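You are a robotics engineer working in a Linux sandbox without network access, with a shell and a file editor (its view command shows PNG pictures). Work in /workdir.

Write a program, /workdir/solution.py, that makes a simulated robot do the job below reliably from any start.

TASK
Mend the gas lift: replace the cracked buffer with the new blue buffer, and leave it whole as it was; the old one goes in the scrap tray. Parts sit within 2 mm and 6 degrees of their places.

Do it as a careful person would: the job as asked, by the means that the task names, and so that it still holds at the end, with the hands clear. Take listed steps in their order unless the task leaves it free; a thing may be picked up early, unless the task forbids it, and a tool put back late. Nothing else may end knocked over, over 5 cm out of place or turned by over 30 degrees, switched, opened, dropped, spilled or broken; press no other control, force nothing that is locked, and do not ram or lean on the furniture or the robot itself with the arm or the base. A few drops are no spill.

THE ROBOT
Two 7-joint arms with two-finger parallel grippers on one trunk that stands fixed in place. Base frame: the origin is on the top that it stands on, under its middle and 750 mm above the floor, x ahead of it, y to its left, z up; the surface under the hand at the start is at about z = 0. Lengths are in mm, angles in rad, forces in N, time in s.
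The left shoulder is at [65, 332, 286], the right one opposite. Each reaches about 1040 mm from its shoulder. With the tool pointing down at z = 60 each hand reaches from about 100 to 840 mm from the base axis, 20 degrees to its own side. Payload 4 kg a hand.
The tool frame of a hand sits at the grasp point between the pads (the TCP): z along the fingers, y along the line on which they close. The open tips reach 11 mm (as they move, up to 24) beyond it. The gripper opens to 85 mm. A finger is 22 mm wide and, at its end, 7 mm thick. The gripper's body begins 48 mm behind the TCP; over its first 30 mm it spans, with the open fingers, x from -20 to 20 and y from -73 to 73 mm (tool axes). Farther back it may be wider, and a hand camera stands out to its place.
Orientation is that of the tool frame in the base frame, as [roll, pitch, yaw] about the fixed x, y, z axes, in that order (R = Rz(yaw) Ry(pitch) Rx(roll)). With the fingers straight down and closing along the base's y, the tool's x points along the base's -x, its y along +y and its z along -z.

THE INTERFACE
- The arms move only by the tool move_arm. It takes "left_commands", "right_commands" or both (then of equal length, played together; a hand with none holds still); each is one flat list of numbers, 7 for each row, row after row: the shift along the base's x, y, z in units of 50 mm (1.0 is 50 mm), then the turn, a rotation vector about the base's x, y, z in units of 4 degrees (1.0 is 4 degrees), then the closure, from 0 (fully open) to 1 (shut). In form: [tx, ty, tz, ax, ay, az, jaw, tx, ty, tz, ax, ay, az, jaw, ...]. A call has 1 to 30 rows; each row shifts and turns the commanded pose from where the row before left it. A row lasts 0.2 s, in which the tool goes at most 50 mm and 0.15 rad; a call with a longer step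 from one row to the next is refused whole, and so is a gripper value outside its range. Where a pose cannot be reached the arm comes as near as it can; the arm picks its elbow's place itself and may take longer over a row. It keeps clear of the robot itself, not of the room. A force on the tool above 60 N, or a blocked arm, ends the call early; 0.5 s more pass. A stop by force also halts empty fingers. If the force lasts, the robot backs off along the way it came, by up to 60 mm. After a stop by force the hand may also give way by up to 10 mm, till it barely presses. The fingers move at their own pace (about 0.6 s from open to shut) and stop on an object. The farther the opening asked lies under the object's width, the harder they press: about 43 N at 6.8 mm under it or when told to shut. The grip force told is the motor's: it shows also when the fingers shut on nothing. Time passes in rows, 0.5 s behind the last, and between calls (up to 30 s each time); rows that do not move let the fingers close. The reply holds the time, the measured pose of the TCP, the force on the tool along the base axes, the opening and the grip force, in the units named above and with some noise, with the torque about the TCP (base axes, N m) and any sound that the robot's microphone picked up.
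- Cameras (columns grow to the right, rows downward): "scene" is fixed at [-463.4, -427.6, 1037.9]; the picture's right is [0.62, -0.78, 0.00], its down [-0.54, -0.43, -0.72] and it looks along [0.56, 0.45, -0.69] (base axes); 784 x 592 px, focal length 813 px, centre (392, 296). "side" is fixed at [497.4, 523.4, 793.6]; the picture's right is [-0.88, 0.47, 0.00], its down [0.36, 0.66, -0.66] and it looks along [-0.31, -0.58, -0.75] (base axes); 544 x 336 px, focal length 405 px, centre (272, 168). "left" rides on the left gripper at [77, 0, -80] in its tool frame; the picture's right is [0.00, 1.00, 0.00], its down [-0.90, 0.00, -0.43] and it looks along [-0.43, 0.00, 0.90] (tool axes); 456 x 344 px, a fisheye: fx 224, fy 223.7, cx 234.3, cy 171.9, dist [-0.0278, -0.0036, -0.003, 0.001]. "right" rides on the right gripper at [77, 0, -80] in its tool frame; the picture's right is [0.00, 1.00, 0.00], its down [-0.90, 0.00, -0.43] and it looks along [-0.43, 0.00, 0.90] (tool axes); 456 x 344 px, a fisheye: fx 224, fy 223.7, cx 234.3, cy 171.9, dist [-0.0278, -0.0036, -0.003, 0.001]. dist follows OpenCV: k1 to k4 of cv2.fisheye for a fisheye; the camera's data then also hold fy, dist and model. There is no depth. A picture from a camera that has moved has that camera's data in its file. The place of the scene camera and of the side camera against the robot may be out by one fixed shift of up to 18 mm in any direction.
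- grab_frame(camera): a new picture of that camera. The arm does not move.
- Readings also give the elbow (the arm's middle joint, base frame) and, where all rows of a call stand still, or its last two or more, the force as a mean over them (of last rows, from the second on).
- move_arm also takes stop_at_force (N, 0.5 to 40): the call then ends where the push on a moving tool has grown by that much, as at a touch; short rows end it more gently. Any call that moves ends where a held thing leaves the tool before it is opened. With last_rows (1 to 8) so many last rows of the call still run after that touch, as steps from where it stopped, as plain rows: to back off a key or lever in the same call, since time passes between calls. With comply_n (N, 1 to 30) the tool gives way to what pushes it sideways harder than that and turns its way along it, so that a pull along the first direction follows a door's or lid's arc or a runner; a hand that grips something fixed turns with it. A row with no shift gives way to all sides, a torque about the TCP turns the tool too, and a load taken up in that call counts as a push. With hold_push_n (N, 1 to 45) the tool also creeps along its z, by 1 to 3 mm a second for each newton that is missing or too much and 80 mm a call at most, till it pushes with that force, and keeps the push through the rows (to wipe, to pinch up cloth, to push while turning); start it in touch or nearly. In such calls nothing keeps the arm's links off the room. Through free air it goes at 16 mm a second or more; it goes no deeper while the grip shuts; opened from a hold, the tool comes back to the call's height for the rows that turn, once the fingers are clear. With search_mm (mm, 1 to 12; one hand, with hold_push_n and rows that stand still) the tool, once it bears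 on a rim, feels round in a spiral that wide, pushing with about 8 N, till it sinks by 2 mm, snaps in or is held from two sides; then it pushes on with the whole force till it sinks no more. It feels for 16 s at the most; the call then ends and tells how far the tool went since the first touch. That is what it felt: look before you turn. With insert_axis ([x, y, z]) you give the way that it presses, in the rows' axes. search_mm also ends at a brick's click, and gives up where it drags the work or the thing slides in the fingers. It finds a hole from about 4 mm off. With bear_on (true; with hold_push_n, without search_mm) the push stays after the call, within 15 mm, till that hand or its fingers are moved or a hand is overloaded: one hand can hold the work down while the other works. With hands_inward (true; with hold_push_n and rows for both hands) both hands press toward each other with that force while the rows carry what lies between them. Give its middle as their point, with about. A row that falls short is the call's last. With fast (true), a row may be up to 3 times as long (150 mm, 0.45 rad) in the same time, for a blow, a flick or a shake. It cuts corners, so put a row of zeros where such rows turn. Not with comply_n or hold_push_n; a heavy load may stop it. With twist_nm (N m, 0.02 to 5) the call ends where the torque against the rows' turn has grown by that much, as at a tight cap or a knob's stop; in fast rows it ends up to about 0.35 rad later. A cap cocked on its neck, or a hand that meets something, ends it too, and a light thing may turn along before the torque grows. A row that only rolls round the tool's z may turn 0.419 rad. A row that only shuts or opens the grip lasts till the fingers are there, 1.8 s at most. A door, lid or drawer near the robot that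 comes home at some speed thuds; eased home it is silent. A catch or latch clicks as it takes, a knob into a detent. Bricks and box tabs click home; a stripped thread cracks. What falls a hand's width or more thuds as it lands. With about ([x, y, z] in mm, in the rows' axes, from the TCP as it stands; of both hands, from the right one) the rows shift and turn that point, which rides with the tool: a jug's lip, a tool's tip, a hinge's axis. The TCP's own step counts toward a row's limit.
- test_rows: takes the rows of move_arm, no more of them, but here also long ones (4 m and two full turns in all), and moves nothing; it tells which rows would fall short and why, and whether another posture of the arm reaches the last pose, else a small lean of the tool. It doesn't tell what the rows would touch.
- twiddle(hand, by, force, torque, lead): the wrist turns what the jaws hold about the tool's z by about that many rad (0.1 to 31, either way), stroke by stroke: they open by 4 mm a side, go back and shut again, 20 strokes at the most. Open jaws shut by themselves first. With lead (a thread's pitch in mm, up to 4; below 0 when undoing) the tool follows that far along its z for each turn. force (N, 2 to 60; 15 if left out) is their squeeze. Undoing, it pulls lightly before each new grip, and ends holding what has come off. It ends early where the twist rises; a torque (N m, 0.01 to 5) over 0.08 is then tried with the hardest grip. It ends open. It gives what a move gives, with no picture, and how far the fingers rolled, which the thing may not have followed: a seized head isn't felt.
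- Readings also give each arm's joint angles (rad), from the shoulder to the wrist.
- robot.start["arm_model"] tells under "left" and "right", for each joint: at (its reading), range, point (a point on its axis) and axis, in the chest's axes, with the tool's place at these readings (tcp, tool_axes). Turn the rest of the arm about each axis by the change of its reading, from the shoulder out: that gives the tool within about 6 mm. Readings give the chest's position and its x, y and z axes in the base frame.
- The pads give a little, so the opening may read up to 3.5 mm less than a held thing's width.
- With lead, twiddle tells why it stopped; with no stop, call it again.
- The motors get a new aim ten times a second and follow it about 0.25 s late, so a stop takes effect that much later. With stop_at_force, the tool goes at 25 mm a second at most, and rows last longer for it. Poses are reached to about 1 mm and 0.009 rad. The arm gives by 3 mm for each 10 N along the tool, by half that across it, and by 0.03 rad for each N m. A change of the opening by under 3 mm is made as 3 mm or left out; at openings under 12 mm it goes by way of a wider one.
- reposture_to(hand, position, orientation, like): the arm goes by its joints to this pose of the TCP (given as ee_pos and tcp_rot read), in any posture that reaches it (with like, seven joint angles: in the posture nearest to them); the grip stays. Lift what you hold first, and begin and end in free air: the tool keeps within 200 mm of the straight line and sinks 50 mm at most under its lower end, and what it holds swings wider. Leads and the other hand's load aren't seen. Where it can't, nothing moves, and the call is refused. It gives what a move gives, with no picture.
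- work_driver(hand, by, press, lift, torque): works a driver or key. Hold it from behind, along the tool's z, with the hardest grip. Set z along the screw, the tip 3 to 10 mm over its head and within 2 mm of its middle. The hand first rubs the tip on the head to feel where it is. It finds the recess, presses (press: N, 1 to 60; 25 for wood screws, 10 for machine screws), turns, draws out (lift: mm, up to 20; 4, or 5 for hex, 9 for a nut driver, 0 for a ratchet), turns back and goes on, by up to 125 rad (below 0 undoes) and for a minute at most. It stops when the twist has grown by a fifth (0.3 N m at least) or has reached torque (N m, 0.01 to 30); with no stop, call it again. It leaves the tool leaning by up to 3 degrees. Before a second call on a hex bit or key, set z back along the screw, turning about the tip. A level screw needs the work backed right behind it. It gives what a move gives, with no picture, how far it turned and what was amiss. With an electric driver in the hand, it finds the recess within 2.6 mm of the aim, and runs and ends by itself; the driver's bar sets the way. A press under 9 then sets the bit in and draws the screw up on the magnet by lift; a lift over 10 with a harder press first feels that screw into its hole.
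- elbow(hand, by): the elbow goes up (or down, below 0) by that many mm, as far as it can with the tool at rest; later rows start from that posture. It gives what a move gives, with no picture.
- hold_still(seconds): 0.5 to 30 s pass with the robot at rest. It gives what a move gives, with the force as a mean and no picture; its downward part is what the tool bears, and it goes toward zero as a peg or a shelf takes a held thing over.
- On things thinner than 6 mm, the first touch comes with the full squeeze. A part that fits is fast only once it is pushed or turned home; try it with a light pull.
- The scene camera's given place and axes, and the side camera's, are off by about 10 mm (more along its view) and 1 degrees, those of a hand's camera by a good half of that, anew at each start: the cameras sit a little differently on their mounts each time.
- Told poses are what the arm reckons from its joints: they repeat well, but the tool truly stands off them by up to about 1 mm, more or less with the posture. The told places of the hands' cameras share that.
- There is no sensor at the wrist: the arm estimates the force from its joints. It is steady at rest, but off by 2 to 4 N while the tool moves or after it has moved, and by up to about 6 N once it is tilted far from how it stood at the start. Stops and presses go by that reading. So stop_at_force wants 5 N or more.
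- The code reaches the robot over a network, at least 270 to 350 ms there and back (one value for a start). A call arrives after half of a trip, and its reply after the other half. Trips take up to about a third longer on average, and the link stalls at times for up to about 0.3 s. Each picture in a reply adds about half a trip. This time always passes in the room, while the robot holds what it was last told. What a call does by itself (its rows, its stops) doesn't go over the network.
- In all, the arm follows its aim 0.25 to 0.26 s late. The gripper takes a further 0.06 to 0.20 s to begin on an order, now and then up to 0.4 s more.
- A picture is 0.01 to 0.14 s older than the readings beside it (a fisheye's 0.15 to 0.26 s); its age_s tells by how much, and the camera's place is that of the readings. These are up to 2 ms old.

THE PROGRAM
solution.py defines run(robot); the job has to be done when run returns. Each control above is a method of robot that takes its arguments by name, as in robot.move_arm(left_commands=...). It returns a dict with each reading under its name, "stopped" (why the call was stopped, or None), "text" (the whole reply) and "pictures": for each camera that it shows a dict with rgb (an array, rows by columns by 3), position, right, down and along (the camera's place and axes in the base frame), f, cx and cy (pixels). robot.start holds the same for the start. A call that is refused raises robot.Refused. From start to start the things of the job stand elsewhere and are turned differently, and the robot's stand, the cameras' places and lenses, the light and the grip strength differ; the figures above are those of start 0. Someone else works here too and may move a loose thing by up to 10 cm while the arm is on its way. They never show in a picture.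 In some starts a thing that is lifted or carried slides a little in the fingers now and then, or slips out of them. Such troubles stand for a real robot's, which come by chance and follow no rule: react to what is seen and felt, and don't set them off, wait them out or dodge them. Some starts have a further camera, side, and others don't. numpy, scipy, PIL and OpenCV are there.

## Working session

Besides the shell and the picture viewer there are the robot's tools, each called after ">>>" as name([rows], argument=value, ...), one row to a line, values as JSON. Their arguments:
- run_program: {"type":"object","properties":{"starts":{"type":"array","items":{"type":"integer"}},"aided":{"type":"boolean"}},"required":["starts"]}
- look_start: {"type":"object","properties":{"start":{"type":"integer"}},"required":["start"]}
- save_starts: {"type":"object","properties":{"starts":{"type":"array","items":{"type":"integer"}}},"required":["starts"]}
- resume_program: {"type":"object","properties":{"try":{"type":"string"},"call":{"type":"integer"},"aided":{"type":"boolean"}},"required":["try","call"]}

Start 0 reads:
time_s: 0.0
left_ee_pos: [305.6, 220.7, 444.3]
left_tcp_rot: [-3.138, 0.002, -3.142]
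left_force: [0.0, 0.0, 0.0]
left_wrist_torque: [0.0, 0.0, 0.0]
left_width: 85.2
left_finger_force: 0.0
left_joint angles: [1.285, -0.166, 0.702, 1.532, 0.106, 1.733, 2.569]
left_elbow: [47.9, 395.2, 700.9]
right_ee_pos: [455.6, -60.1, 369.7]
right_tcp_rot: [-3.141, -0.002, 3.14]
right_force: [0.0, 0.0, 0.0]
right_wrist_torque: [0.0, 0.0, 0.0]
right_width: 85.2
right_finger_force: 0.0
right_joint angles: [0.45, 0.417, -0.246, 1.14, 0.098, 1.595, 2.466]
right_elbow: [214.9, -261.0, 671.1]
chest position: [0.2, 0.1, 286.0]
chest axes: [[1.0, -0.0004, 0.0], [0.0004, 1.0, 0.0], [0.0, 0.0, 1.0]]
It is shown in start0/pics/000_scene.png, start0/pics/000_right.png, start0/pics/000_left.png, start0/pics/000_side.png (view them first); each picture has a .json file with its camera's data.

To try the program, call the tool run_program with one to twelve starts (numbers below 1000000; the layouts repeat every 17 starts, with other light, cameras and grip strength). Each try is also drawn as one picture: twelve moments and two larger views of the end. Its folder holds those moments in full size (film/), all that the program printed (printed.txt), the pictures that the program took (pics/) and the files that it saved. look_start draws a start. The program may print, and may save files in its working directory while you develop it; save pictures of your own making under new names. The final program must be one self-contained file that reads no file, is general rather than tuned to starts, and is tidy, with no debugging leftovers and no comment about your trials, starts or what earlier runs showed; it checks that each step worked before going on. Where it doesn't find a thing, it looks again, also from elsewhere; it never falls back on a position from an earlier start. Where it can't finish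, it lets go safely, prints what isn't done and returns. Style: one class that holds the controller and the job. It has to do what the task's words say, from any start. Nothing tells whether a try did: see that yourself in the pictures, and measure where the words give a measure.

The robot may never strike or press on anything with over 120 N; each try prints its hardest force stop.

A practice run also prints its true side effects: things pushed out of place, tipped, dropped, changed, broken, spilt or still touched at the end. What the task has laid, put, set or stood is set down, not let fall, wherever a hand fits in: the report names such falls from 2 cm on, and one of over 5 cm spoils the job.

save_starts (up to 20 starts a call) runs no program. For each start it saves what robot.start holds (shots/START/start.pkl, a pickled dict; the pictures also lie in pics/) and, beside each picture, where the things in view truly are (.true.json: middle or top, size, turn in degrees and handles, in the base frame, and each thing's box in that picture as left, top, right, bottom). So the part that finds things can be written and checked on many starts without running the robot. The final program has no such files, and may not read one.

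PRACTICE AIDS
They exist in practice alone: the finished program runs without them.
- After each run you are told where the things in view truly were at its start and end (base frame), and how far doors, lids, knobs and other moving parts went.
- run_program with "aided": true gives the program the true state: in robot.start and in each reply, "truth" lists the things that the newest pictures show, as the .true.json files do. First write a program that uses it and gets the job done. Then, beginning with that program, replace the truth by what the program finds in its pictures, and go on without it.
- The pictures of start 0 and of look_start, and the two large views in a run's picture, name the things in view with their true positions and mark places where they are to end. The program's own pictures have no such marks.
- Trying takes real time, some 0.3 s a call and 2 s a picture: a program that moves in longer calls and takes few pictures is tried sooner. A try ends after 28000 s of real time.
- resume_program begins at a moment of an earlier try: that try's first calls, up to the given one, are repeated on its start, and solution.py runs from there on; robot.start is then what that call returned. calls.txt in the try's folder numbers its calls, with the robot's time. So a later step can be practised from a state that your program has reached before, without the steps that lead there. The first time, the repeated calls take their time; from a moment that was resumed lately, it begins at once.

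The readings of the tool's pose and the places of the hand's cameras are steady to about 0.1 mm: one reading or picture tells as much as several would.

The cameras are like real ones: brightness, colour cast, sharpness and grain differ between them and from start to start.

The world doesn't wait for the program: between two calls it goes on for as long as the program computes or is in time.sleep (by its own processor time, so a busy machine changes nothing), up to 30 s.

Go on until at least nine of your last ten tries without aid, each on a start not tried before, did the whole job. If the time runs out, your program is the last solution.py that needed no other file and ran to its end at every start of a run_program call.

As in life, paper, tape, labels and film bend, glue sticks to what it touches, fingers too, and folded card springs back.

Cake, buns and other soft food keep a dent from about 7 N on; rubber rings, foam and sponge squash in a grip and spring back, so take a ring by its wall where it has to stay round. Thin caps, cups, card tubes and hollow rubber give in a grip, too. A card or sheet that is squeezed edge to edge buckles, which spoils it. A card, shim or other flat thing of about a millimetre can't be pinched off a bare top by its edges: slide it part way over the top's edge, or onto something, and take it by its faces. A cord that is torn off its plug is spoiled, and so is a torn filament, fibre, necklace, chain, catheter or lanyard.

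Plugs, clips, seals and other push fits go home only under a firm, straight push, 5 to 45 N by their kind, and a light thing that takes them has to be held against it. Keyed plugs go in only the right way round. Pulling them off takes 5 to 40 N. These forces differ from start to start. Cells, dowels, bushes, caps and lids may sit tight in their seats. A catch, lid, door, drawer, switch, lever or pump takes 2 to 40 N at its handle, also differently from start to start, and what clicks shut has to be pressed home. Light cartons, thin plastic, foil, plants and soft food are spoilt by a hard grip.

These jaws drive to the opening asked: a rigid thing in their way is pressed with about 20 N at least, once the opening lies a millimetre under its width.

```bash
cd /workdir; ls -laR . | head -50; cat start0/pics/*.json; nproc; free -g; python3 -c "import cv2, scipy, numpy; print(cv2.__version__, scipy.__version__, numpy.__version__)"; pip list 2>/dev/null
```

```text
.:
total 16
drwxr-xr-x  4 agent agent 4096 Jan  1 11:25 .
drwxr-xr-x 22 root  root  4096 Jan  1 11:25 ..
drwxr-xr-x  2 agent agent 4096 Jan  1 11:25 pics
drwxr-xr-x  3 agent agent 4096 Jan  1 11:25 start0

./pics:
total 8
drwxr-xr-x 2 agent agent 4096 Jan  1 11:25 .
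drwxr-xr-x 4 agent agent 4096 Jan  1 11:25 ..

./start0:
total 12
drwxr-xr-x 3 agent agent 4096 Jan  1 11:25 .
drwxr-xr-x 4 agent agent 4096 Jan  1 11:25 ..
drwxr-xr-x 2 agent agent 4096 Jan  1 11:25 pics

./start0/pics:
total 1412
drwxr-xr-x 2 agent agent   4096 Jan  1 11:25 .
drwxr-xr-x 3 agent agent   4096 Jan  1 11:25 ..
-rw-r--r-- 1 agent agent    270 Jan  1  1970 000_left.json
-rw-r--r-- 1 agent agent 233930 Jan  1  1970 000_left.png
-rw-r--r-- 1 agent agent    268 Jan  1  1970 000_right.json
-rw-r--r-- 1 agent agent 229119 Jan  1  1970 000_right.png
-rw-r--r-- 1 agent agent    195 Jan  1  1970 000_scene.json
-rw-r--r-- 1 agent agent 659217 Jan  1  1970 000_scene.png
-rw-r--r-- 1 agent agent    195 Jan  1  1970 000_side.json
-rw-r--r-- 1 agent agent 292273 Jan  1  1970 000_side.png
{"position": [228.4, 221.1, 523.9], "right": [-0.0003, 1.0, -0.0034], "down": [0.9011, 0.0018, 0.4336], "along": [0.4336, -0.0029, -0.9011], "f": 224.0, "cx": 234.3, "cy": 171.9, "fy": 223.7, "dist": [-0.0278, -0.0036, -0.003, 0.001], "model": "fisheye", "age_s": 0.177}{"position": [378.7, -59.9, 449.3], "right": [0.0027, 1.0, -0.001], "down": [0.9026, -0.002, 0.4307], "along": [0.4307, -0.0021, -0.9026], "f": 224.0, "cx": 234.3, "cy": 171.9, "fy": 223.7, "dist": [-0.0278, -0.0036, -0.003, 0.001], "model": "fisheye", "age_s": 0.173}{"position": [-463.4, -427.6, 1037.9], "right": [0.6204, -0.7843, 0.0], "down": [-0.5443, -0.4305, -0.72], "along": [0.5647, 0.4466, -0.694], "f": 813.3, "cx": 392.0, "cy": 296.0, "age_s": 0.109}{"position": [497.4, 523.4, 793.6], "right": [-0.8819, 0.4715, 0.0], "down": [0.3554, 0.6646, -0.6572], "along": [-0.3099, -0.5796, -0.7537], "f": 405.1, "cx": 272.0, "cy": 168.0, "age_s": 0.098}2
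               total        used        free      shared  buff/cache   available
Mem:               3           0           3           0           0           3
Swap:              0           0           0
4.12.0 1.16.1 2.3.5
```

View /workdir/start0/pics/000_scene.png

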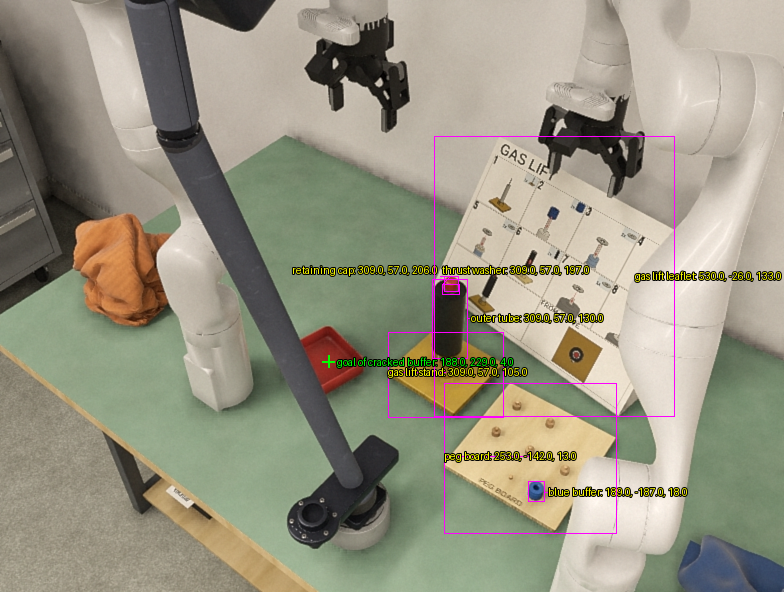

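View /workdir/start0/pics/000_right.png

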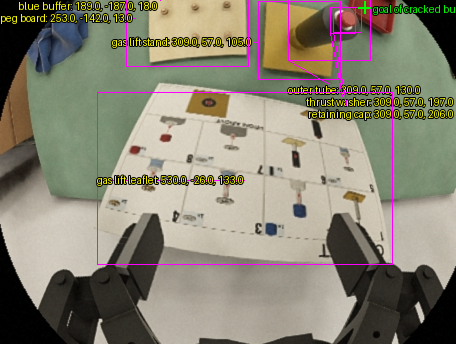

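View /workdir/start0/pics/000_left.png

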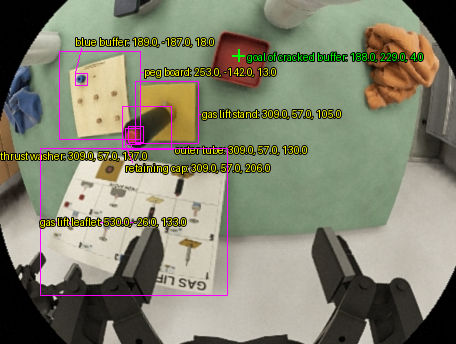

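View /workdir/start0/pics/000_side.png

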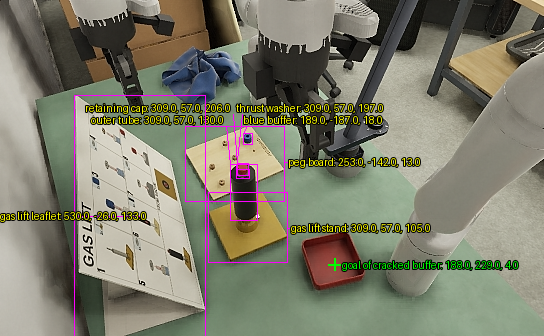

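>>> save_starts(starts=[0,1,2,3,4,5,6,7,8,9,10,11,12,13,14,15,16])

```text
shots/0: start.pkl, pics/000_scene.true.json, pics/000_right.true.json, pics/000_left.true.json, pics/000_side.true.json
shots/1: start.pkl, pics/000_scene.true.json, pics/000_right.true.json, pics/000_left.true.json, pics/000_side.true.json
shots/2: start.pkl, pics/000_scene.true.json, pics/000_right.true.json, pics/000_left.true.json, pics/000_side.true.json
shots/3: start.pkl, pics/000_scene.true.json, pics/000_right.true.json, pics/000_left.true.json, pics/000_side.true.json
shots/4: start.pkl, pics/000_scene.true.json, pics/000_right.true.json, pics/000_left.true.json, pics/000_side.true.json
shots/5: start.pkl, pics/000_scene.true.json, pics/000_right.true.json, pics/000_left.true.json, pics/000_side.true.json
shots/6: start.pkl, pics/000_scene.true.json, pics/000_right.true.json, pics/000_left.true.json, pics/000_side.true.json
shots/7: start.pkl, pics/000_scene.true.json, pics/000_right.true.json, pics/000_left.true.json, pics/000_side.true.json
shots/8: start.pkl, pics/000_scene.true.json, pics/000_right.true.json, pics/000_left.true.json, pics/000_side.true.json
shots/9: start.pkl, pics/000_scene.true.json, pics/000_right.true.json, pics/000_left.true.json, pics/000_side.true.json
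shots/10: start.pkl, pics/000_scene.true.json, pics/000_right.true.json, pics/000_left.true.json, pics/000_side.true.json
shots/11: start.pkl, pics/000_scene.true.json, pics/000_right.true.json, pics/000_left.true.json, pics/000_side.true.json
shots/12: start.pkl, pics/000_scene.true.json, pics/000_right.true.json, pics/000_left.true.json, pics/000_side.true.json
shots/13: start.pkl, pics/000_scene.true.json, pics/000_right.true.json, pics/000_left.true.json, pics/000_side.true.json
shots/14: start.pkl, pics/000_scene.true.json, pics/000_right.true.json, pics/000_left.true.json, pics/000_side.true.json
shots/15: start.pkl, pics/000_scene.true.json, pics/000_right.true.json, pics/000_left.true.json, pics/000_side.true.json
shots/16: start.pkl, pics/000_scene.true.json, pics/000_right.true.json, pics/000_left.true.json, pics/000_side.true.json
```

```bash
cd /workdir; ls shots/0 shots/0/pics; cat shots/0/pics/000_scene.true.json; echo; python3 -c "
import pickle
d=pickle.load(open('shots/0/start.pkl','rb'))
for k,v in d.items():
    if k=='pictures':
        for c,p in v.items(): print(c,{a:(b if a!='rgb' else b.shape) for a,b in p.items()})
    else: print(k,v)
"
```

```text
shots/0:
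pics
start.pkl

shots/0/pics:
000_left.json
000_left.png
000_left.true.json
000_right.json
000_right.png
000_right.true.json
000_scene.json
000_scene.png
000_scene.true.json
000_side.json
000_side.png
000_side.true.json
{"time_s": 0.0, "things": [{"name": "gas lift stand", "centre": [309.0, 57.0, 105.0], "size": [140.0, 140.0, 209.0], "yaw": -92.0, "tilt": 0, "foot_top_z": [0.0, 209.0], "box": [388, 332, 503, 417]}, {"name": "blue buffer", "centre": [189.0, -187.0, 18.0], "size": [22.0, 22.0, 18.0], "yaw": 158.0, "tilt": 0, "foot_top_z": [9.0, 27.0], "box": [528, 481, 544, 501]}, {"name": "outer tube", "centre": [309.0, 57.0, 130.0], "size": [50.0, 50.0, 131.0], "yaw": -92.0, "tilt": 0, "foot_top_z": [65.0, 196.0], "box": [432, 279, 467, 358]}, {"name": "thrust washer", "centre": [309.0, 57.0, 197.0], "size": [26.0, 26.0, 2.0], "yaw": -92.0, "tilt": 0, "foot_top_z": [196.0, 198.0], "box": [442, 284, 459, 294]}, {"name": "retaining cap", "centre": [309.0, 57.0, 206.0], "size": [20.0, 20.0, 14.0], "yaw": -92.0, "tilt": 0, "foot_top_z": [199.0, 213.0], "box": [444, 276, 458, 291]}, {"name": "scrap", "top": [188.0, 229.0, 4.0], "size": [104.0, 104.0], "yaw": -104.0}, {"name": "gas lift leaflet", "centre": [530.0, -26.0, 133.0], "size": [420.0, 193.0, 265.0], "yaw": -100.0, "tilt": 0, "foot_top_z": [0.0, 265.0], "box": [434, 136, 674, 416]}, {"name": "peg board", "centre": [253.0, -142.0, 13.0], "size": [190.0, 200.0, 25.0], "yaw": -89.0, "tilt": 0, "foot_top_z": [0.0, 25.0], "box": [444, 383, 616, 533]}]}
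stopped None
text time_s: 0.0
left_ee_pos: [305.6, 220.7, 444.3]
left_tcp_rot: [-3.138, 0.002, -3.142]
left_force: [0.0, 0.0, 0.0]
left_wrist_torque: [0.0, 0.0, 0.0]
left_width: 85.2
left_finger_force: 0.0
left_joint angles: [1.285, -0.166, 0.702, 1.532, 0.106, 1.733, 2.569]
left_elbow: [47.9, 395.2, 700.9]
right_ee_pos: [455.6, -60.1, 369.7]
right_tcp_rot: [-3.141, -0.002, 3.14]
right_force: [0.0, 0.0, 0.0]
right_wrist_torque: [0.0, 0.0, 0.0]
right_width: 85.2
right_finger_force: 0.0
right_joint angles: [0.45, 0.417, -0.246, 1.14, 0.098, 1.595, 2.466]
right_elbow: [214.9, -261.0, 671.1]
chest position: [0.2, 0.1, 286.0]
chest axes: [[1.0, -0.0004, 0.0], [0.0004, 1.0, 0.0], [0.0, 0.0, 1.0]]
time_s 0.0
left_ee_pos [305.6, 220.7, 444.3]
left_tcp_rot [-3.138, 0.002, -3.142]
left_force [0.0, 0.0, 0.0]
left_wrist_torque [0.0, 0.0, 0.0]
left_width 85.2
left_finger_force 0.0
left_joint angles [1.285, -0.166, 0.702, 1.532, 0.106, 1.733, 2.569]
left_elbow [47.9, 395.2, 700.9]
right_ee_pos [455.6, -60.1, 369.7]
right_tcp_rot [-3.141, -0.002, 3.14]
right_force [0.0, 0.0, 0.0]
right_wrist_torque [0.0, 0.0, 0.0]
right_width 85.2
right_finger_force 0.0
right_joint angles [0.45, 0.417, -0.246, 1.14, 0.098, 1.595, 2.466]
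right_elbow [214.9, -261.0, 671.1]
chest position [0.2, 0.1, 286.0]
chest axes [[1.0, -0.0004, 0.0], [0.0004, 1.0, 0.0], [0.0, 0.0, 1.0]]
scene {'position': array([-463.4, -427.6, 1037.9]), 'right': array([ 0.6204, -0.7843,  0.    ]), 'down': array([-0.5443, -0.4305, -0.72  ]), 'along': array([ 0.5647,  0.4466, -0.694 ]), 'f': 813.3, 'cx': 392.0, 'cy': 296.0, 'age_s': 0.109, 'rgb': (592, 784, 3)}
right {'position': array([378.7, -59.9, 449.3]), 'right': array([ 0.0027,  1.    , -0.001 ]), 'down': array([ 0.9026, -0.002 ,  0.4307]), 'along': array([ 0.4307, -0.0021, -0.9026]), 'f': 224.0, 'cx': 234.3, 'cy': 171.9, 'fy': 223.7, 'dist': array([-0.0278, -0.0036, -0.003 ,  0.001 ]), 'model': 'fisheye', 'age_s': 0.173, 'rgb': (344, 456, 3)}
left {'position': array([228.4, 221.1, 523.9]), 'right': array([-3.0e-04,  1.0e+00, -3.4e-03]), 'down': array([0.9011, 0.0018, 0.4336]), 'along': array([ 0.4336, -0.0029, -0.9011]), 'f': 224.0, 'cx': 234.3, 'cy': 171.9, 'fy': 223.7, 'dist': array([-0.0278, -0.0036, -0.003 ,  0.001 ]), 'model': 'fisheye', 'age_s': 0.177, 'rgb': (344, 456, 3)}
side {'position': array([497.4, 523.4, 793.6]), 'right': array([-0.8819,  0.4715,  0.    ]), 'down': array([ 0.3554,  0.6646, -0.6572]), 'along': array([-0.3099, -0.5796, -0.7537]), 'f': 405.1, 'cx': 272.0, 'cy': 168.0, 'age_s': 0.098, 'rgb': (336, 544, 3)}
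arm_model {'left': {'at': [1.28386, -0.1665, 0.7011, 1.5324, 0.10716, 1.73329, 2.5686], 'range': [[-3.05433, 3.05433], [-2.19911, 2.19911], [-3.05433, 3.05433], [0.03491, 2.53073], [-3.05433, 3.05433], [-2.04204, 2.04204], [-3.05433, 3.05433]], 'point': [[60.0, 330.0, -128.3], [65.2, 331.5, 0.0], [61.4, 366.8, 207.5], [48.0, 394.9, 415.7], [217.4, 278.4, 450.6], [305.2, 221.8, 468.0], [305.3, 221.2, 300.6]], 'axis': [[0.0, 0.0, -1.0], [0.9591, 0.283, 0.0], [-0.0469, 0.159, 0.9862], [0.5528, 0.8264, -0.1069], [0.8296, -0.5337, 0.1644], [0.5412, 0.8409, -0.0015], [0.0014, -0.0027, -1.0]], 'slides': [False, False, False, False, False, False, False], 'tcp': [305.5, 220.8, 158.5], 'tool_axes': [[-1.0, -0.001, -0.0014], [-0.001, 1.0, -0.0027], [0.0014, -0.0027, -1.0]]}, 'right': {'at': [0.45047, 0.41766, -0.24644, 1.14057, 0.09844, 1.59593, 2.46563], 'range': [[-3.05433, 3.05433], [-2.19911, 2.19911], [-3.05433, 3.05433], [0.03491, 2.53073], [-3.05433, 3.05433], [-2.04204, 2.04204], [-3.05433, 3.05433]], 'point': [[60.0, -330.0, -128.3], [62.3, -334.8, 0.0], [141.9, -303.4, 192.3], [214.8, -261.3, 385.3], [373.6, -126.3, 390.8], [456.2, -60.0, 393.3], [455.8, -60.0, 225.9]], 'axis': [[0.0, 0.0, 1.0], [-0.4354, 0.9002, 0.0], [-0.3651, -0.1766, -0.914], [-0.623, 0.7759, 0.099], [-0.781, -0.6241, -0.0237], [-0.6243, 0.7812, 0.0007], [0.0015, 0.0003, 1.0]], 'slides': [False, False, False, False, False, False, False], 'tcp': [455.6, -60.0, 83.8], 'tool_axes': [[-1.0, 0.0017, 0.0015], [0.0017, 1.0, -0.0003], [-0.0015, -0.0003, -1.0]]}}
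```

```bash
cd /workdir; python3 -c "
import json,glob
for s in range(17):
    seen={}
    for f in glob.glob(f'shots/{s}/pics/*.true.json'):
        d=json.load(open(f))
        L=d if isinstance(d,list) else d.get('things',d)
        for t in L:
            seen[t['name']]=t
    print(s)
    for n,t in seen.items(): print('   ',{k:v for k,v in t.items() if k!='box'})
" | head -150
```

```text
0
    {'name': 'gas lift stand', 'centre': [309.0, 57.0, 105.0], 'size': [140.0, 140.0, 209.0], 'yaw': -92.0, 'tilt': 0, 'foot_top_z': [0.0, 209.0]}
    {'name': 'blue buffer', 'centre': [189.0, -187.0, 18.0], 'size': [22.0, 22.0, 18.0], 'yaw': 158.0, 'tilt': 0, 'foot_top_z': [9.0, 27.0]}
    {'name': 'outer tube', 'centre': [309.0, 57.0, 130.0], 'size': [50.0, 50.0, 131.0], 'yaw': -92.0, 'tilt': 0, 'foot_top_z': [65.0, 196.0]}
    {'name': 'thrust washer', 'centre': [309.0, 57.0, 197.0], 'size': [26.0, 26.0, 2.0], 'yaw': -92.0, 'tilt': 0, 'foot_top_z': [196.0, 198.0]}
    {'name': 'retaining cap', 'centre': [309.0, 57.0, 206.0], 'size': [20.0, 20.0, 14.0], 'yaw': -92.0, 'tilt': 0, 'foot_top_z': [199.0, 213.0]}
    {'name': 'scrap', 'top': [188.0, 229.0, 4.0], 'size': [104.0, 104.0], 'yaw': -104.0}
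    {'name': 'gas lift leaflet', 'centre': [530.0, -26.0, 133.0], 'size': [420.0, 193.0, 265.0], 'yaw': -100.0, 'tilt': 0, 'foot_top_z': [0.0, 265.0]}
    {'name': 'peg board', 'centre': [253.0, -142.0, 13.0], 'size': [190.0, 200.0, 25.0], 'yaw': -89.0, 'tilt': 0, 'foot_top_z': [0.0, 25.0]}
1
    {'name': 'gas lift stand', 'centre': [327.0, -82.0, 105.0], 'size': [140.0, 140.0, 209.0], 'yaw': -76.0, 'tilt': 0, 'foot_top_z': [0.0, 209.0]}
    {'name': 'blue buffer', 'centre': [294.0, -322.0, 18.0], 'size': [22.0, 22.0, 18.0], 'yaw': -61.0, 'tilt': 0, 'foot_top_z': [9.0, 27.0]}
    {'name': 'outer tube', 'centre': [327.0, -82.0, 130.0], 'size': [50.0, 50.0, 131.0], 'yaw': -76.0, 'tilt': 0, 'foot_top_z': [65.0, 196.0]}
    {'name': 'thrust washer', 'centre': [327.0, -82.0, 197.0], 'size': [26.0, 26.0, 2.0], 'yaw': -76.0, 'tilt': 0, 'foot_top_z': [196.0, 198.0]}
    {'name': 'retaining cap', 'centre': [327.0, -82.0, 206.0], 'size': [20.0, 20.0, 14.0], 'yaw': -76.0, 'tilt': 0, 'foot_top_z': [199.0, 213.0]}
    {'name': 'scrap', 'top': [229.0, 87.0, 4.0], 'size': [104.0, 104.0], 'yaw': -78.0}
2
    {'name': 'gas lift stand', 'centre': [225.0, 288.0, 105.0], 'size': [140.0, 140.0, 209.0], 'yaw': -137.0, 'tilt': 0, 'foot_top_z': [0.0, 209.0]}
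    {'name': 'blue buffer', 'centre': [69.0, 78.0, 18.0], 'size': [22.0, 22.0, 18.0], 'yaw': -121.0, 'tilt': 0, 'foot_top_z': [9.0, 27.0]}
    {'name': 'outer tube', 'centre': [225.0, 288.0, 130.0], 'size': [50.0, 50.0, 131.0], 'yaw': -137.0, 'tilt': 0, 'foot_top_z': [65.0, 196.0]}
    {'name': 'thrust washer', 'centre': [225.0, 288.0, 197.0], 'size': [26.0, 26.0, 2.0], 'yaw': -137.0, 'tilt': 0, 'foot_top_z': [196.0, 198.0]}
    {'name': 'retaining cap', 'centre': [225.0, 288.0, 206.0], 'size': [20.0, 20.0, 14.0], 'yaw': -137.0, 'tilt': 0, 'foot_top_z': [199.0, 213.0]}
    {'name': 'scrap', 'top': [378.0, 390.0, 4.0], 'size': [104.0, 104.0], 'yaw': -108.0}
    {'name': 'gas lift leaflet', 'centre': [443.0, 19.0, 133.0], 'size': [420.0, 193.0, 265.0], 'yaw': -144.0, 'tilt': 0, 'foot_top_z': [0.0, 265.0]}
    {'name': 'scrap tray', 'centre': [378.0, 390.0, 15.0], 'size': [110.0, 110.0, 30.0], 'yaw': -108.0, 'tilt': 0, 'foot_top_z': [0.0, 30.0]}
3
    {'name': 'gas lift stand', 'centre': [244.0, -93.0, 105.0], 'size': [140.0, 140.0, 209.0], 'yaw': -74.0, 'tilt': 0, 'foot_top_z': [0.0, 209.0]}
    {'name': 'blue buffer', 'centre': [225.0, -359.0, 18.0], 'size': [22.0, 22.0, 18.0], 'yaw': 62.0, 'tilt': 0, 'foot_top_z': [9.0, 27.0]}
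    {'name': 'outer tube', 'centre': [244.0, -93.0, 130.0], 'size': [50.0, 50.0, 131.0], 'yaw': -74.0, 'tilt': 0, 'foot_top_z': [65.0, 196.0]}
    {'name': 'thrust washer', 'centre': [244.0, -93.0, 197.0], 'size': [26.0, 26.0, 2.0], 'yaw': -74.0, 'tilt': 0, 'foot_top_z': [196.0, 198.0]}
    {'name': 'retaining cap', 'centre': [244.0, -93.0, 206.0], 'size': [20.0, 20.0, 14.0], 'yaw': -74.0, 'tilt': 0, 'foot_top_z': [199.0, 213.0]}
    {'name': 'scrap', 'top': [256.0, 92.0, 4.0], 'size': [104.0, 104.0], 'yaw': -94.0}
    {'name': 'scrap tray', 'centre': [256.0, 92.0, 15.0], 'size': [110.0, 110.0, 30.0], 'yaw': -94.0, 'tilt': 0, 'foot_top_z': [0.0, 30.0]}
4
    {'name': 'gas lift stand', 'centre': [389.0, -167.0, 105.0], 'size': [140.0, 140.0, 209.0], 'yaw': -33.0, 'tilt': 0, 'foot_top_z': [0.0, 209.0]}
    {'name': 'blue buffer', 'centre': [472.0, -416.0, 18.0], 'size': [22.0, 22.0, 18.0], 'yaw': -71.0, 'tilt': 0, 'foot_top_z': [9.0, 27.0]}
    {'name': 'outer tube', 'centre': [389.0, -167.0, 130.0], 'size': [50.0, 50.0, 131.0], 'yaw': -33.0, 'tilt': 0, 'foot_top_z': [65.0, 196.0]}
    {'name': 'thrust washer', 'centre': [389.0, -167.0, 197.0], 'size': [26.0, 26.0, 2.0], 'yaw': -33.0, 'tilt': 0, 'foot_top_z': [196.0, 198.0]}
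    {'name': 'retaining cap', 'centre': [389.0, -167.0, 206.0], 'size': [20.0, 20.0, 14.0], 'yaw': -33.0, 'tilt': 0, 'foot_top_z': [199.0, 213.0]}
    {'name': 'scrap', 'top': [203.0, -123.0, 4.0], 'size': [104.0, 104.0], 'yaw': -38.0}
    {'name': 'gas lift leaflet', 'centre': [525.0, 16.0, 133.0], 'size': [420.0, 193.0, 265.0], 'yaw': -43.0, 'tilt': 0, 'foot_top_z': [0.0, 265.0]}
    {'name': 'peg board', 'centre': [484.0, -350.0, 13.0], 'size': [190.0, 200.0, 25.0], 'yaw': -45.0, 'tilt': 0, 'foot_top_z': [0.0, 25.0]}
5
    {'name': 'gas lift stand', 'centre': [179.0, 119.0, 105.0], 'size': [140.0, 140.0, 209.0], 'yaw': -111.0, 'tilt': 0, 'foot_top_z': [0.0, 209.0]}
    {'name': 'blue buffer', 'centre': [231.0, -175.0, 18.0], 'size': [22.0, 22.0, 18.0], 'yaw': 152.0, 'tilt': 0, 'foot_top_z': [9.0, 27.0]}
    {'name': 'outer tube', 'centre': [179.0, 119.0, 130.0], 'size': [50.0, 50.0, 131.0], 'yaw': -111.0, 'tilt': 0, 'foot_top_z': [65.0, 196.0]}
    {'name': 'thrust washer', 'centre': [179.0, 119.0, 197.0], 'size': [26.0, 26.0, 2.0], 'yaw': -111.0, 'tilt': 0, 'foot_top_z': [196.0, 198.0]}
    {'name': 'retaining cap', 'centre': [179.0, 119.0, 206.0], 'size': [20.0, 20.0, 14.0], 'yaw': -111.0, 'tilt': 0, 'foot_top_z': [199.0, 213.0]}
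    {'name': 'scrap', 'top': [276.0, 282.0, 4.0], 'size': [104.0, 104.0], 'yaw': -90.0}
    {'name': 'gas lift leaflet', 'centre': [563.0, 48.0, 133.0], 'size': [420.0, 193.0, 265.0], 'yaw': -96.0, 'tilt': 0, 'foot_top_z': [0.0, 265.0]}
6
    {'name': 'gas lift stand', 'centre': [320.0, 109.0, 105.0], 'size': [140.0, 140.0, 209.0], 'yaw': -78.0, 'tilt': 0, 'foot_top_z': [0.0, 209.0]}
    {'name': 'blue buffer', 'centre': [258.0, -165.0, 18.0], 'size': [22.0, 22.0, 18.0], 'yaw': 129.0, 'tilt': 0, 'foot_top_z': [9.0, 27.0]}
    {'name': 'outer tube', 'centre': [320.0, 109.0, 130.0], 'size': [50.0, 50.0, 131.0], 'yaw': -78.0, 'tilt': 0, 'foot_top_z': [65.0, 196.0]}
    {'name': 'thrust washer', 'centre': [320.0, 109.0, 197.0], 'size': [26.0, 26.0, 2.0], 'yaw': -78.0, 'tilt': 0, 'foot_top_z': [196.0, 198.0]}
    {'name': 'retaining cap', 'centre': [320.0, 109.0, 206.0], 'size': [20.0, 20.0, 14.0], 'yaw': -78.0, 'tilt': 0, 'foot_top_z': [199.0, 213.0]}
    {'name': 'scrap', 'top': [227.0, 292.0, 4.0], 'size': [104.0, 104.0], 'yaw': -75.0}
    {'name': 'gas lift leaflet', 'centre': [575.0, 65.0, 133.0], 'size': [420.0, 193.0, 265.0], 'yaw': -86.0, 'tilt': 0, 'foot_top_z': [0.0, 265.0]}
    {'name': 'scrap tray', 'centre': [227.0, 292.0, 15.0], 'size': [110.0, 110.0, 30.0], 'yaw': -75.0, 'tilt': 0, 'foot_top_z': [0.0, 30.0]}
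    {'name': 'peg board', 'centre': [315.0, -89.0, 13.0], 'size': [190.0, 200.0, 25.0], 'yaw': -92.0, 'tilt': 0, 'foot_top_z': [0.0, 25.0]}
7
    {'name': 'gas lift stand', 'centre': [294.0, -257.0, 105.0], 'size': [140.0, 140.0, 209.0], 'yaw': -61.0, 'tilt': 0, 'foot_top_z': [0.0, 209.0]}
    {'name': 'blue buffer', 'centre': [441.0, -388.0, 18.0], 'size': [22.0, 22.0, 18.0], 'yaw': -149.0, 'tilt': 0, 'foot_top_z': [9.0, 27.0]}
    {'name': 'outer tube', 'centre': [294.0, -257.0, 130.0], 'size': [50.0, 50.0, 131.0], 'yaw': -61.0, 'tilt': 0, 'foot_top_z': [65.0, 196.0]}
    {'name': 'thrust washer', 'centre': [294.0, -257.0, 197.0], 'size': [26.0, 26.0, 2.0], 'yaw': -61.0, 'tilt': 0, 'foot_top_z': [196.0, 198.0]}
    {'name': 'retaining cap', 'centre': [294.0, -257.0, 206.0], 'size': [20.0, 20.0, 14.0], 'yaw': -61.0, 'tilt': 0, 'foot_top_z': [199.0, 213.0]}
    {'name': 'scrap', 'top': [208.0, -98.0, 4.0], 'size': [104.0, 104.0], 'yaw': -66.0}
    {'name': 'gas lift leaflet', 'centre': [552.0, -42.0, 133.0], 'size': [420.0, 193.0, 265.0], 'yaw': -54.0, 'tilt': 0, 'foot_top_z': [0.0, 265.0]}
    {'name': 'scrap tray', 'centre': [208.0, -98.0, 15.0], 'size': [110.0, 110.0, 30.0], 'yaw': -66.0, 'tilt': 0, 'foot_top_z': [0.0, 30.0]}
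8
    {'name': 'gas lift stand', 'centre': [348.0, 111.0, 105.0], 'size': [140.0, 140.0, 209.0], 'yaw': -110.0, 'tilt': 0, 'foot_top_z': [0.0, 209.0]}
    {'name': 'blue buffer', 'centre': [284.0, -134.0, 18.0], 'size': [22.0, 22.0, 18.0], 'yaw': -118.0, 'tilt': 0, 'foot_top_z': [9.0, 27.0]}
    {'name': 'outer tube', 'centre': [348.0, 111.0, 130.0], 'size': [50.0, 50.0, 131.0], 'yaw': -110.0, 'tilt': 0, 'foot_top_z': [65.0, 196.0]}
    {'name': 'thrust washer', 'centre': [348.0, 111.0, 197.0], 'size': [26.0, 26.0, 2.0], 'yaw': -110.0, 'tilt': 0, 'foot_top_z': [196.0, 198.0]}
    {'name': 'retaining cap', 'centre': [348.0, 111.0, 206.0], 'size': [20.0, 20.0, 14.0], 'yaw': -110.0, 'tilt': 0, 'foot_top_z': [199.0, 213.0]}
    {'name': 'scrap', 'top': [208.0, 286.0, 4.0], 'size': [104.0, 104.0], 'yaw': -95.0}
9
    {'name': 'gas lift stand', 'centre': [290.0, -85.0, 105.0], 'size': [140.0, 140.0, 209.0], 'yaw': -109.0, 'tilt': 0, 'foot_top_z': [0.0, 209.0]}
    {'name': 'blue buffer', 'centre': [275.0, -348.0, 18.0], 'size': [22.0, 22.0, 18.0], 'yaw': 137.0, 'tilt': 0, 'foot_top_z': [9.0, 27.0]}
    {'name': 'outer tube', 'centre': [290.0, -85.0, 130.0], 'size': [50.0, 50.0, 131.0], 'yaw': -109.0, 'tilt': 0, 'foot_top_z': [65.0, 196.0]}
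    {'name': 'thrust washer', 'centre': [290.0, -85.0, 197.0], 'size': [26.0, 26.0, 2.0], 'yaw': -109.0, 'tilt': 0, 'foot_top_z': [196.0, 198.0]}
    {'name': 'retaining cap', 'centre': [290.0, -85.0, 206.0], 'size': [20.0, 20.0, 14.0], 'yaw': -109.0, 'tilt': 0, 'foot_top_z': [199.0, 213.0]}
    {'name': 'scrap', 'top': [271.0, 88.0, 4.0], 'size': [104.0, 104.0], 'yaw': -90.0}
    {'name': 'gas lift leaflet', 'centre': [582.0, -21.0, 133.0], 'size': [420.0, 193.0, 265.0], 'yaw': -88.0, 'tilt': 0, 'foot_top_z': [0.0, 265.0]}
    {'name': 'scrap tray', 'centre': [271.0, 88.0, 15.0], 'size': [110.0, 110.0, 30.0], 'yaw': -90.0, 'tilt': 0, 'foot_top_z': [0.0, 30.0]}
10
    {'name': 'gas lift stand', 'centre': [227.0, -86.0, 105.0], 'size': [140.0, 140.0, 209.0], 'yaw': -67.0, 'tilt': 0, 'foot_top_z': [0.0, 209.0]}
    {'name': 'blue buffer', 'centre': [249.0, -347.0, 18.0], 'size': [22.0, 22.0, 18.0], 'yaw': 36.0, 'tilt': 0, 'foot_top_z': [9.0, 27.0]}
    {'name': 'outer tube', 'centre': [227.0, -86.0, 130.0], 'size': [50.0, 50.0, 131.0], 'yaw': -67.0, 'tilt': 0, 'foot_top_z': [65.0, 196.0]}
    {'name': 'thrust washer', 'centre': [227.0, -86.0, 197.0], 'size': [26.0, 26.0, 2.0], 'yaw': -67.0, 'tilt': 0, 'foot_top_z': [196.0, 198.0]}
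    {'name': 'retaining cap', 'centre': [227.0, -86.0, 206.0], 'size': [20.0, 20.0, 14.0], 'yaw': -67.0, 'tilt': 0, 'foot_top_z': [199.0, 213.0]}
    {'name': 'scrap', 'top': [246.0, 90.0, 4.0], 'size': [104.0, 104.0], 'yaw': -79.0}
    {'name': 'gas lift leaflet', 'centre': [568.0, -21.0, 133.0], 'size': [420.0, 193.0, 265.0], 'yaw': -102.0, 'tilt': 0, 'foot_top_z': [0.0, 265.0]}
    {'name': 'scrap tray', 'centre': [246.0, 90.0, 15.0], 'size': [110.0, 110.0, 30.0], 'yaw': -79.0, 'tilt': 0, 'foot_top_z': [0.0, 30.0]}
11
    {'name': 'gas lift stand', 'centre': [344.0, -87.0, 105.0], 'size': [140.0, 140.0, 209.0], 'yaw': -81.0, 'tilt': 0, 'foot_top_z': [0.0, 209.0]}
    {'name': 'blue buffer', 'centre': [290.0, -326.0, 18.0], 'size': [22.0, 22.0, 18.0], 'yaw': -167.0, 'tilt': 0, 'foot_top_z': [9.0, 27.0]}
    {'name': 'outer tube', 'centre': [344.0, -87.0, 130.0], 'size': [50.0, 50.0, 131.0], 'yaw': -81.0, 'tilt': 0, 'foot_top_z': [65.0, 196.0]}
    {'name': 'thrust washer', 'centre': [344.0, -87.0, 197.0], 'size': [26.0, 26.0, 2.0], 'yaw': -81.0, 'tilt': 0, 'foot_top_z': [196.0, 198.0]}
    {'name': 'retaining cap', 'centre': [344.0, -87.0, 206.0], 'size': [20.0, 20.0, 14.0], 'yaw': -81.0, 'tilt': 0, 'foot_top_z': [199.0, 213.0]}
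    {'name': 'scrap', 'top': [237.0, 92.0, 4.0], 'size': [104.0, 104.0], 'yaw': -92.0}
    {'name': 'gas lift leaflet', 'centre': [592.0, 26.0, 133.0], 'size': [420.0, 193.0, 265.0], 'yaw': -91.0, 'tilt': 0, 'foot_top_z': [0.0, 265.0]}
    {'name': 'peg board', 'centre': [295.0, -290.0, 13.0], 'size': [190.0, 200.0, 25.0], 'yaw': -90.0, 'tilt': 0, 'foot_top_z': [0.0, 25.0]}
12
    {'name': 'gas lift stand', 'centre': [297.0, -301.0, 105.0], 'size': [140.0, 140.0, 209.0], 'yaw': -40.0, 'tilt': 0, 'foot_top_z': [0.0, 209.0]}
    {'name': 'blue buffer', 'centre': [493.0, -527.0, 18.0], 'size': [22.0, 22.0, 18.0], 'yaw': 5.0, 'tilt': 0, 'foot_top_z': [9.0, 27.0]}
    {'name': 'outer tube', 'centre': [297.0, -301.0, 130.0], 'size': [50.0, 50.0, 131.0], 'yaw': -40.0, 'tilt': 0, 'foot_top_z': [65.0, 196.0]}
    {'name': 'thrust washer', 'centre': [297.0, -301.0, 197.0], 'size': [26.0, 26.0, 2.0], 'yaw': -40.0, 'tilt': 0, 'foot_top_z': [196.0, 198.0]}
    {'name': 'retaining cap', 'centre': [297.0, -301.0, 206.0], 'size': [20.0, 20.0, 14.0], 'yaw': -40.0, 'tilt': 0, 'foot_top_z': [199.0, 213.0]}
    {'name': 'scrap', 'top': [160.0, -211.0, 4.0], 'size': [104.0, 104.0], 'yaw': -47.0}
    {'name': 'gas lift leaflet', 'centre': [649.0, -149.0, 133.0], 'size': [420.0, 193.0, 265.0], 'yaw': -43.0, 'tilt': 0, 'foot_top_z': [0.0, 265.0]}
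13
    {'name': 'gas lift stand', 'centre': [303.0, 297.0, 105.0], 'size': [140.0, 140.0, 209.0], 'yaw': -121.0, 'tilt': 0, 'foot_top_z': [0.0, 209.0]}
    {'name': 'blue buffer', 'centre': [114.0, 84.0, 18.0], 'size': [22.0, 22.0, 18.0], 'yaw': -51.0, 'tilt': 0, 'foot_top_z': [9.0, 27.0]}
    {'name': 'outer tube', 'centre': [303.0, 297.0, 130.0], 'size': [50.0, 50.0, 131.0], 'yaw': -121.0, 'tilt': 0, 'foot_top_z': [65.0, 196.0]}
    {'name': 'thrust washer', 'centre': [303.0, 297.0, 197.0], 'size': [26.0, 26.0, 2.0], 'yaw': -121.0, 'tilt': 0, 'foot_top_z': [196.0, 198.0]}
    {'name': 'retaining cap', 'centre': [303.0, 297.0, 206.0], 'size': [20.0, 20.0, 14.0], 'yaw': -121.0, 'tilt': 0, 'foot_top_z': [199.0, 213.0]}
    {'name': 'scrap', 'top': [457.0, 367.0, 4.0], 'size': [104.0, 104.0], 'yaw': -133.0}
    {'name': 'gas lift leaflet', 'centre': [575.0, 85.0, 133.0], 'size': [420.0, 193.0, 265.0], 'yaw': -126.0, 'tilt': 0, 'foot_top_z': [0.0, 265.0]}
14
    {'name': 'gas lift stand', 'centre': [269.0, -96.0, 105.0], 'size': [140.0, 140.0, 209.0], 'yaw': -81.0, 'tilt': 0, 'foot_top_z': [0.0, 209.0]}
    {'name': 'blue buffer', 'centre': [319.0, -329.0, 18.0], 'size': [22.0, 22.0, 18.0], 'yaw': 93.0, 'tilt': 0, 'foot_top_z': [9.0, 27.0]}
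    {'name': 'outer tube', 'centre': [269.0, -96.0, 130.0], 'size': [50.0, 50.0, 131.0], 'yaw': -81.0, 'tilt': 0, 'foot_top_z': [65.0, 196.0]}
    {'name': 'thrust washer', 'centre': [269.0, -96.0, 197.0], 'size': [26.0, 26.0, 2.0], 'yaw': -81.0, 'tilt': 0, 'foot_top_z': [196.0, 198.0]}
    {'name': 'retaining cap', 'centre': [269.0, -96.0, 206.0], 'size': [20.0, 20.0, 14.0], 'yaw': -81.0, 'tilt': 0, 'foot_top_z': [199.0, 213.0]}
    {'name': 'scrap', 'top': [254.0, 78.0, 4.0], 'size': [104.0, 104.0], 'yaw': -98.0}
    {'name': 'gas lift leaflet', 'centre': [596.0, -46.0, 133.0], 'size': [420.0, 193.0, 265.0], 'yaw': -87.0, 'tilt': 0, 'foot_top_z': [0.0, 265.0]}
    {'name': 'scrap tray', 'centre': [254.0, 78.0, 15.0], 'size': [110.0, 110.0, 30.0], 'yaw': -98.0, 'tilt': 0, 'foot_top_z': [0.0, 30.0]}
    {'name': 'peg board', 'centre': [295.0, -290.0, 13.0], 'size': [190.0, 200.0, 25.0], 'yaw': -90.0, 'tilt': 0, 'foot_top_z': [0.0, 25.0]}
15
    {'name': 'gas lift stand', 'centre': [342.0, 82.0, 105.0], 'size': [140.0, 140.0, 209.0], 'yaw': -89.0, 'tilt': 0, 'foot_top_z': [0.0, 209.0]}
    {'name': 'blue buffer', 'centre': [308.0, -148.0, 18.0], 'size': [22.0, 22.0, 18.0], 'yaw': 26.0, 'tilt': 0, 'foot_top_z': [9.0, 27.0]}
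    {'name': 'outer tube', 'centre': [342.0, 82.0, 130.0], 'size': [50.0, 50.0, 131.0], 'yaw': -89.0, 'tilt': 0, 'foot_top_z': [65.0, 196.0]}
    {'name': 'thrust washer', 'centre': [342.0, 82.0, 197.0], 'size': [26.0, 26.0, 2.0], 'yaw': -89.0, 'tilt': 0, 'foot_top_z': [196.0, 198.0]}
    {'name': 'retaining cap', 'centre': [342.0, 82.0, 206.0], 'size': [20.0, 20.0, 14.0], 'yaw': -89.0, 'tilt': 0, 'foot_top_z': [199.0, 213.0]}
    {'name': 'scrap', 'top': [221.0, 242.0, 4.0], 'size': [104.0, 104.0], 'yaw': -75.0}
    {'name': 'gas lift leaflet', 'centre': [537.0, 138.0, 133.0], 'size': [420.0, 193.0, 265.0], 'yaw': -93.0, 'tilt': 0, 'foot_top_z': [0.0, 265.0]}
16
    {'name': 'gas lift stand', 'centre': [289.0, -266.0, 105.0], 'size': [140.0, 140.0, 209.0], 'yaw': -45.0, 'tilt': 0, 'foot_top_z': [0.0, 209.0]}
    {'name': 'blue buffer', 'centre': [487.0, -374.0, 18.0], 'size': [22.0, 22.0, 18.0], 'yaw': 91.0, 'tilt': 0, 'foot_top_z': [9.0, 27.0]}
    {'name': 'outer tube', 'centre': [289.0, -266.0, 130.0], 'size': [50.0, 50.0, 131.0], 'yaw': -45.0, 'tilt': 0, 'foot_top_z': [65.0, 196.0]}
    {'name': 'thrust washer', 'centre': [289.0, -266.0, 197.0], 'size': [26.0, 26.0, 2.0], 'yaw': -45.0, 'tilt': 0, 'foot_top_z': [196.0, 198.0]}
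    {'name': 'retaining cap', 'centre': [289.0, -266.0, 206.0], 'size': [20.0, 20.0, 14.0], 'yaw': -45.0, 'tilt': 0, 'foot_top_z': [199.0, 213.0]}
    {'name': 'scrap', 'top': [176.0, -171.0, 4.0], 'size': [104.0, 104.0], 'yaw': -43.0}
    {'name': 'gas lift leaflet', 'centre': [604.0, -70.0, 133.0], 'size': [420.0, 193.0, 265.0], 'yaw': -56.0, 'tilt': 0, 'foot_top_z': [0.0, 265.0]}
    {'name': 'peg board', 'centre': [457.0, -365.0, 13.0], 'size': [190.0, 200.0, 25.0], 'yaw': -41.0, 'tilt': 0, 'foot_top_z': [0.0, 25.0]}
```

```bash
cd /workdir; mkdir -p v; cat > mont.py <<'E'
import sys, cv2, numpy as np
def mont(files, out, cols=3, scale=1.0, labels=None):
    ims=[cv2.imread(f) if isinstance(f,str) else f for f in files]
    ims=[cv2.resize(i,None,fx=scale,fy=scale,interpolation=cv2.INTER_CUBIC if scale>1 else cv2.INTER_AREA) for i in ims]
    h=max(i.shape[0] for i in ims); w=max(i.shape[1] for i in ims)
    rows=(len(ims)+cols-1)//cols
    M=np.zeros((rows*h,cols*w,3),np.uint8)
    for k,i in enumerate(ims):
        r,c=divmod(k,cols)
        M[r*h:r*h+i.shape[0],c*w:c*w+i.shape[1]]=i
        l=labels[k] if labels else (files[k][-28:] if isinstance(files[k],str) else str(k))
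        cv2.putText(M,l,(c*w+3,r*h+14),0,0.45,(0,255,255),1)
    cv2.imwrite(out,M)
if __name__=='__main__':
    mont(sys.argv[4:],sys.argv[1],int(sys.argv[2]),float(sys.argv[3]))
E
python3 mont.py v/a.png 3 0.8 shots/{0,1,2,3,4,5,6,7,8}/pics/000_scene.png
python3 mont.py v/b.png 3 0.8 shots/{9,10,11,12,13,14,15,16}/pics/000_scene.png
python3 -c "
import cv2
i=cv2.imread('shots/0/pics/000_scene.png')[130:420,430:690]
cv2.imwrite('v/c.png',cv2.resize(i,None,fx=4,fy=4,interpolation=cv2.INTER_CUBIC))"
```

```text
(no output)
```

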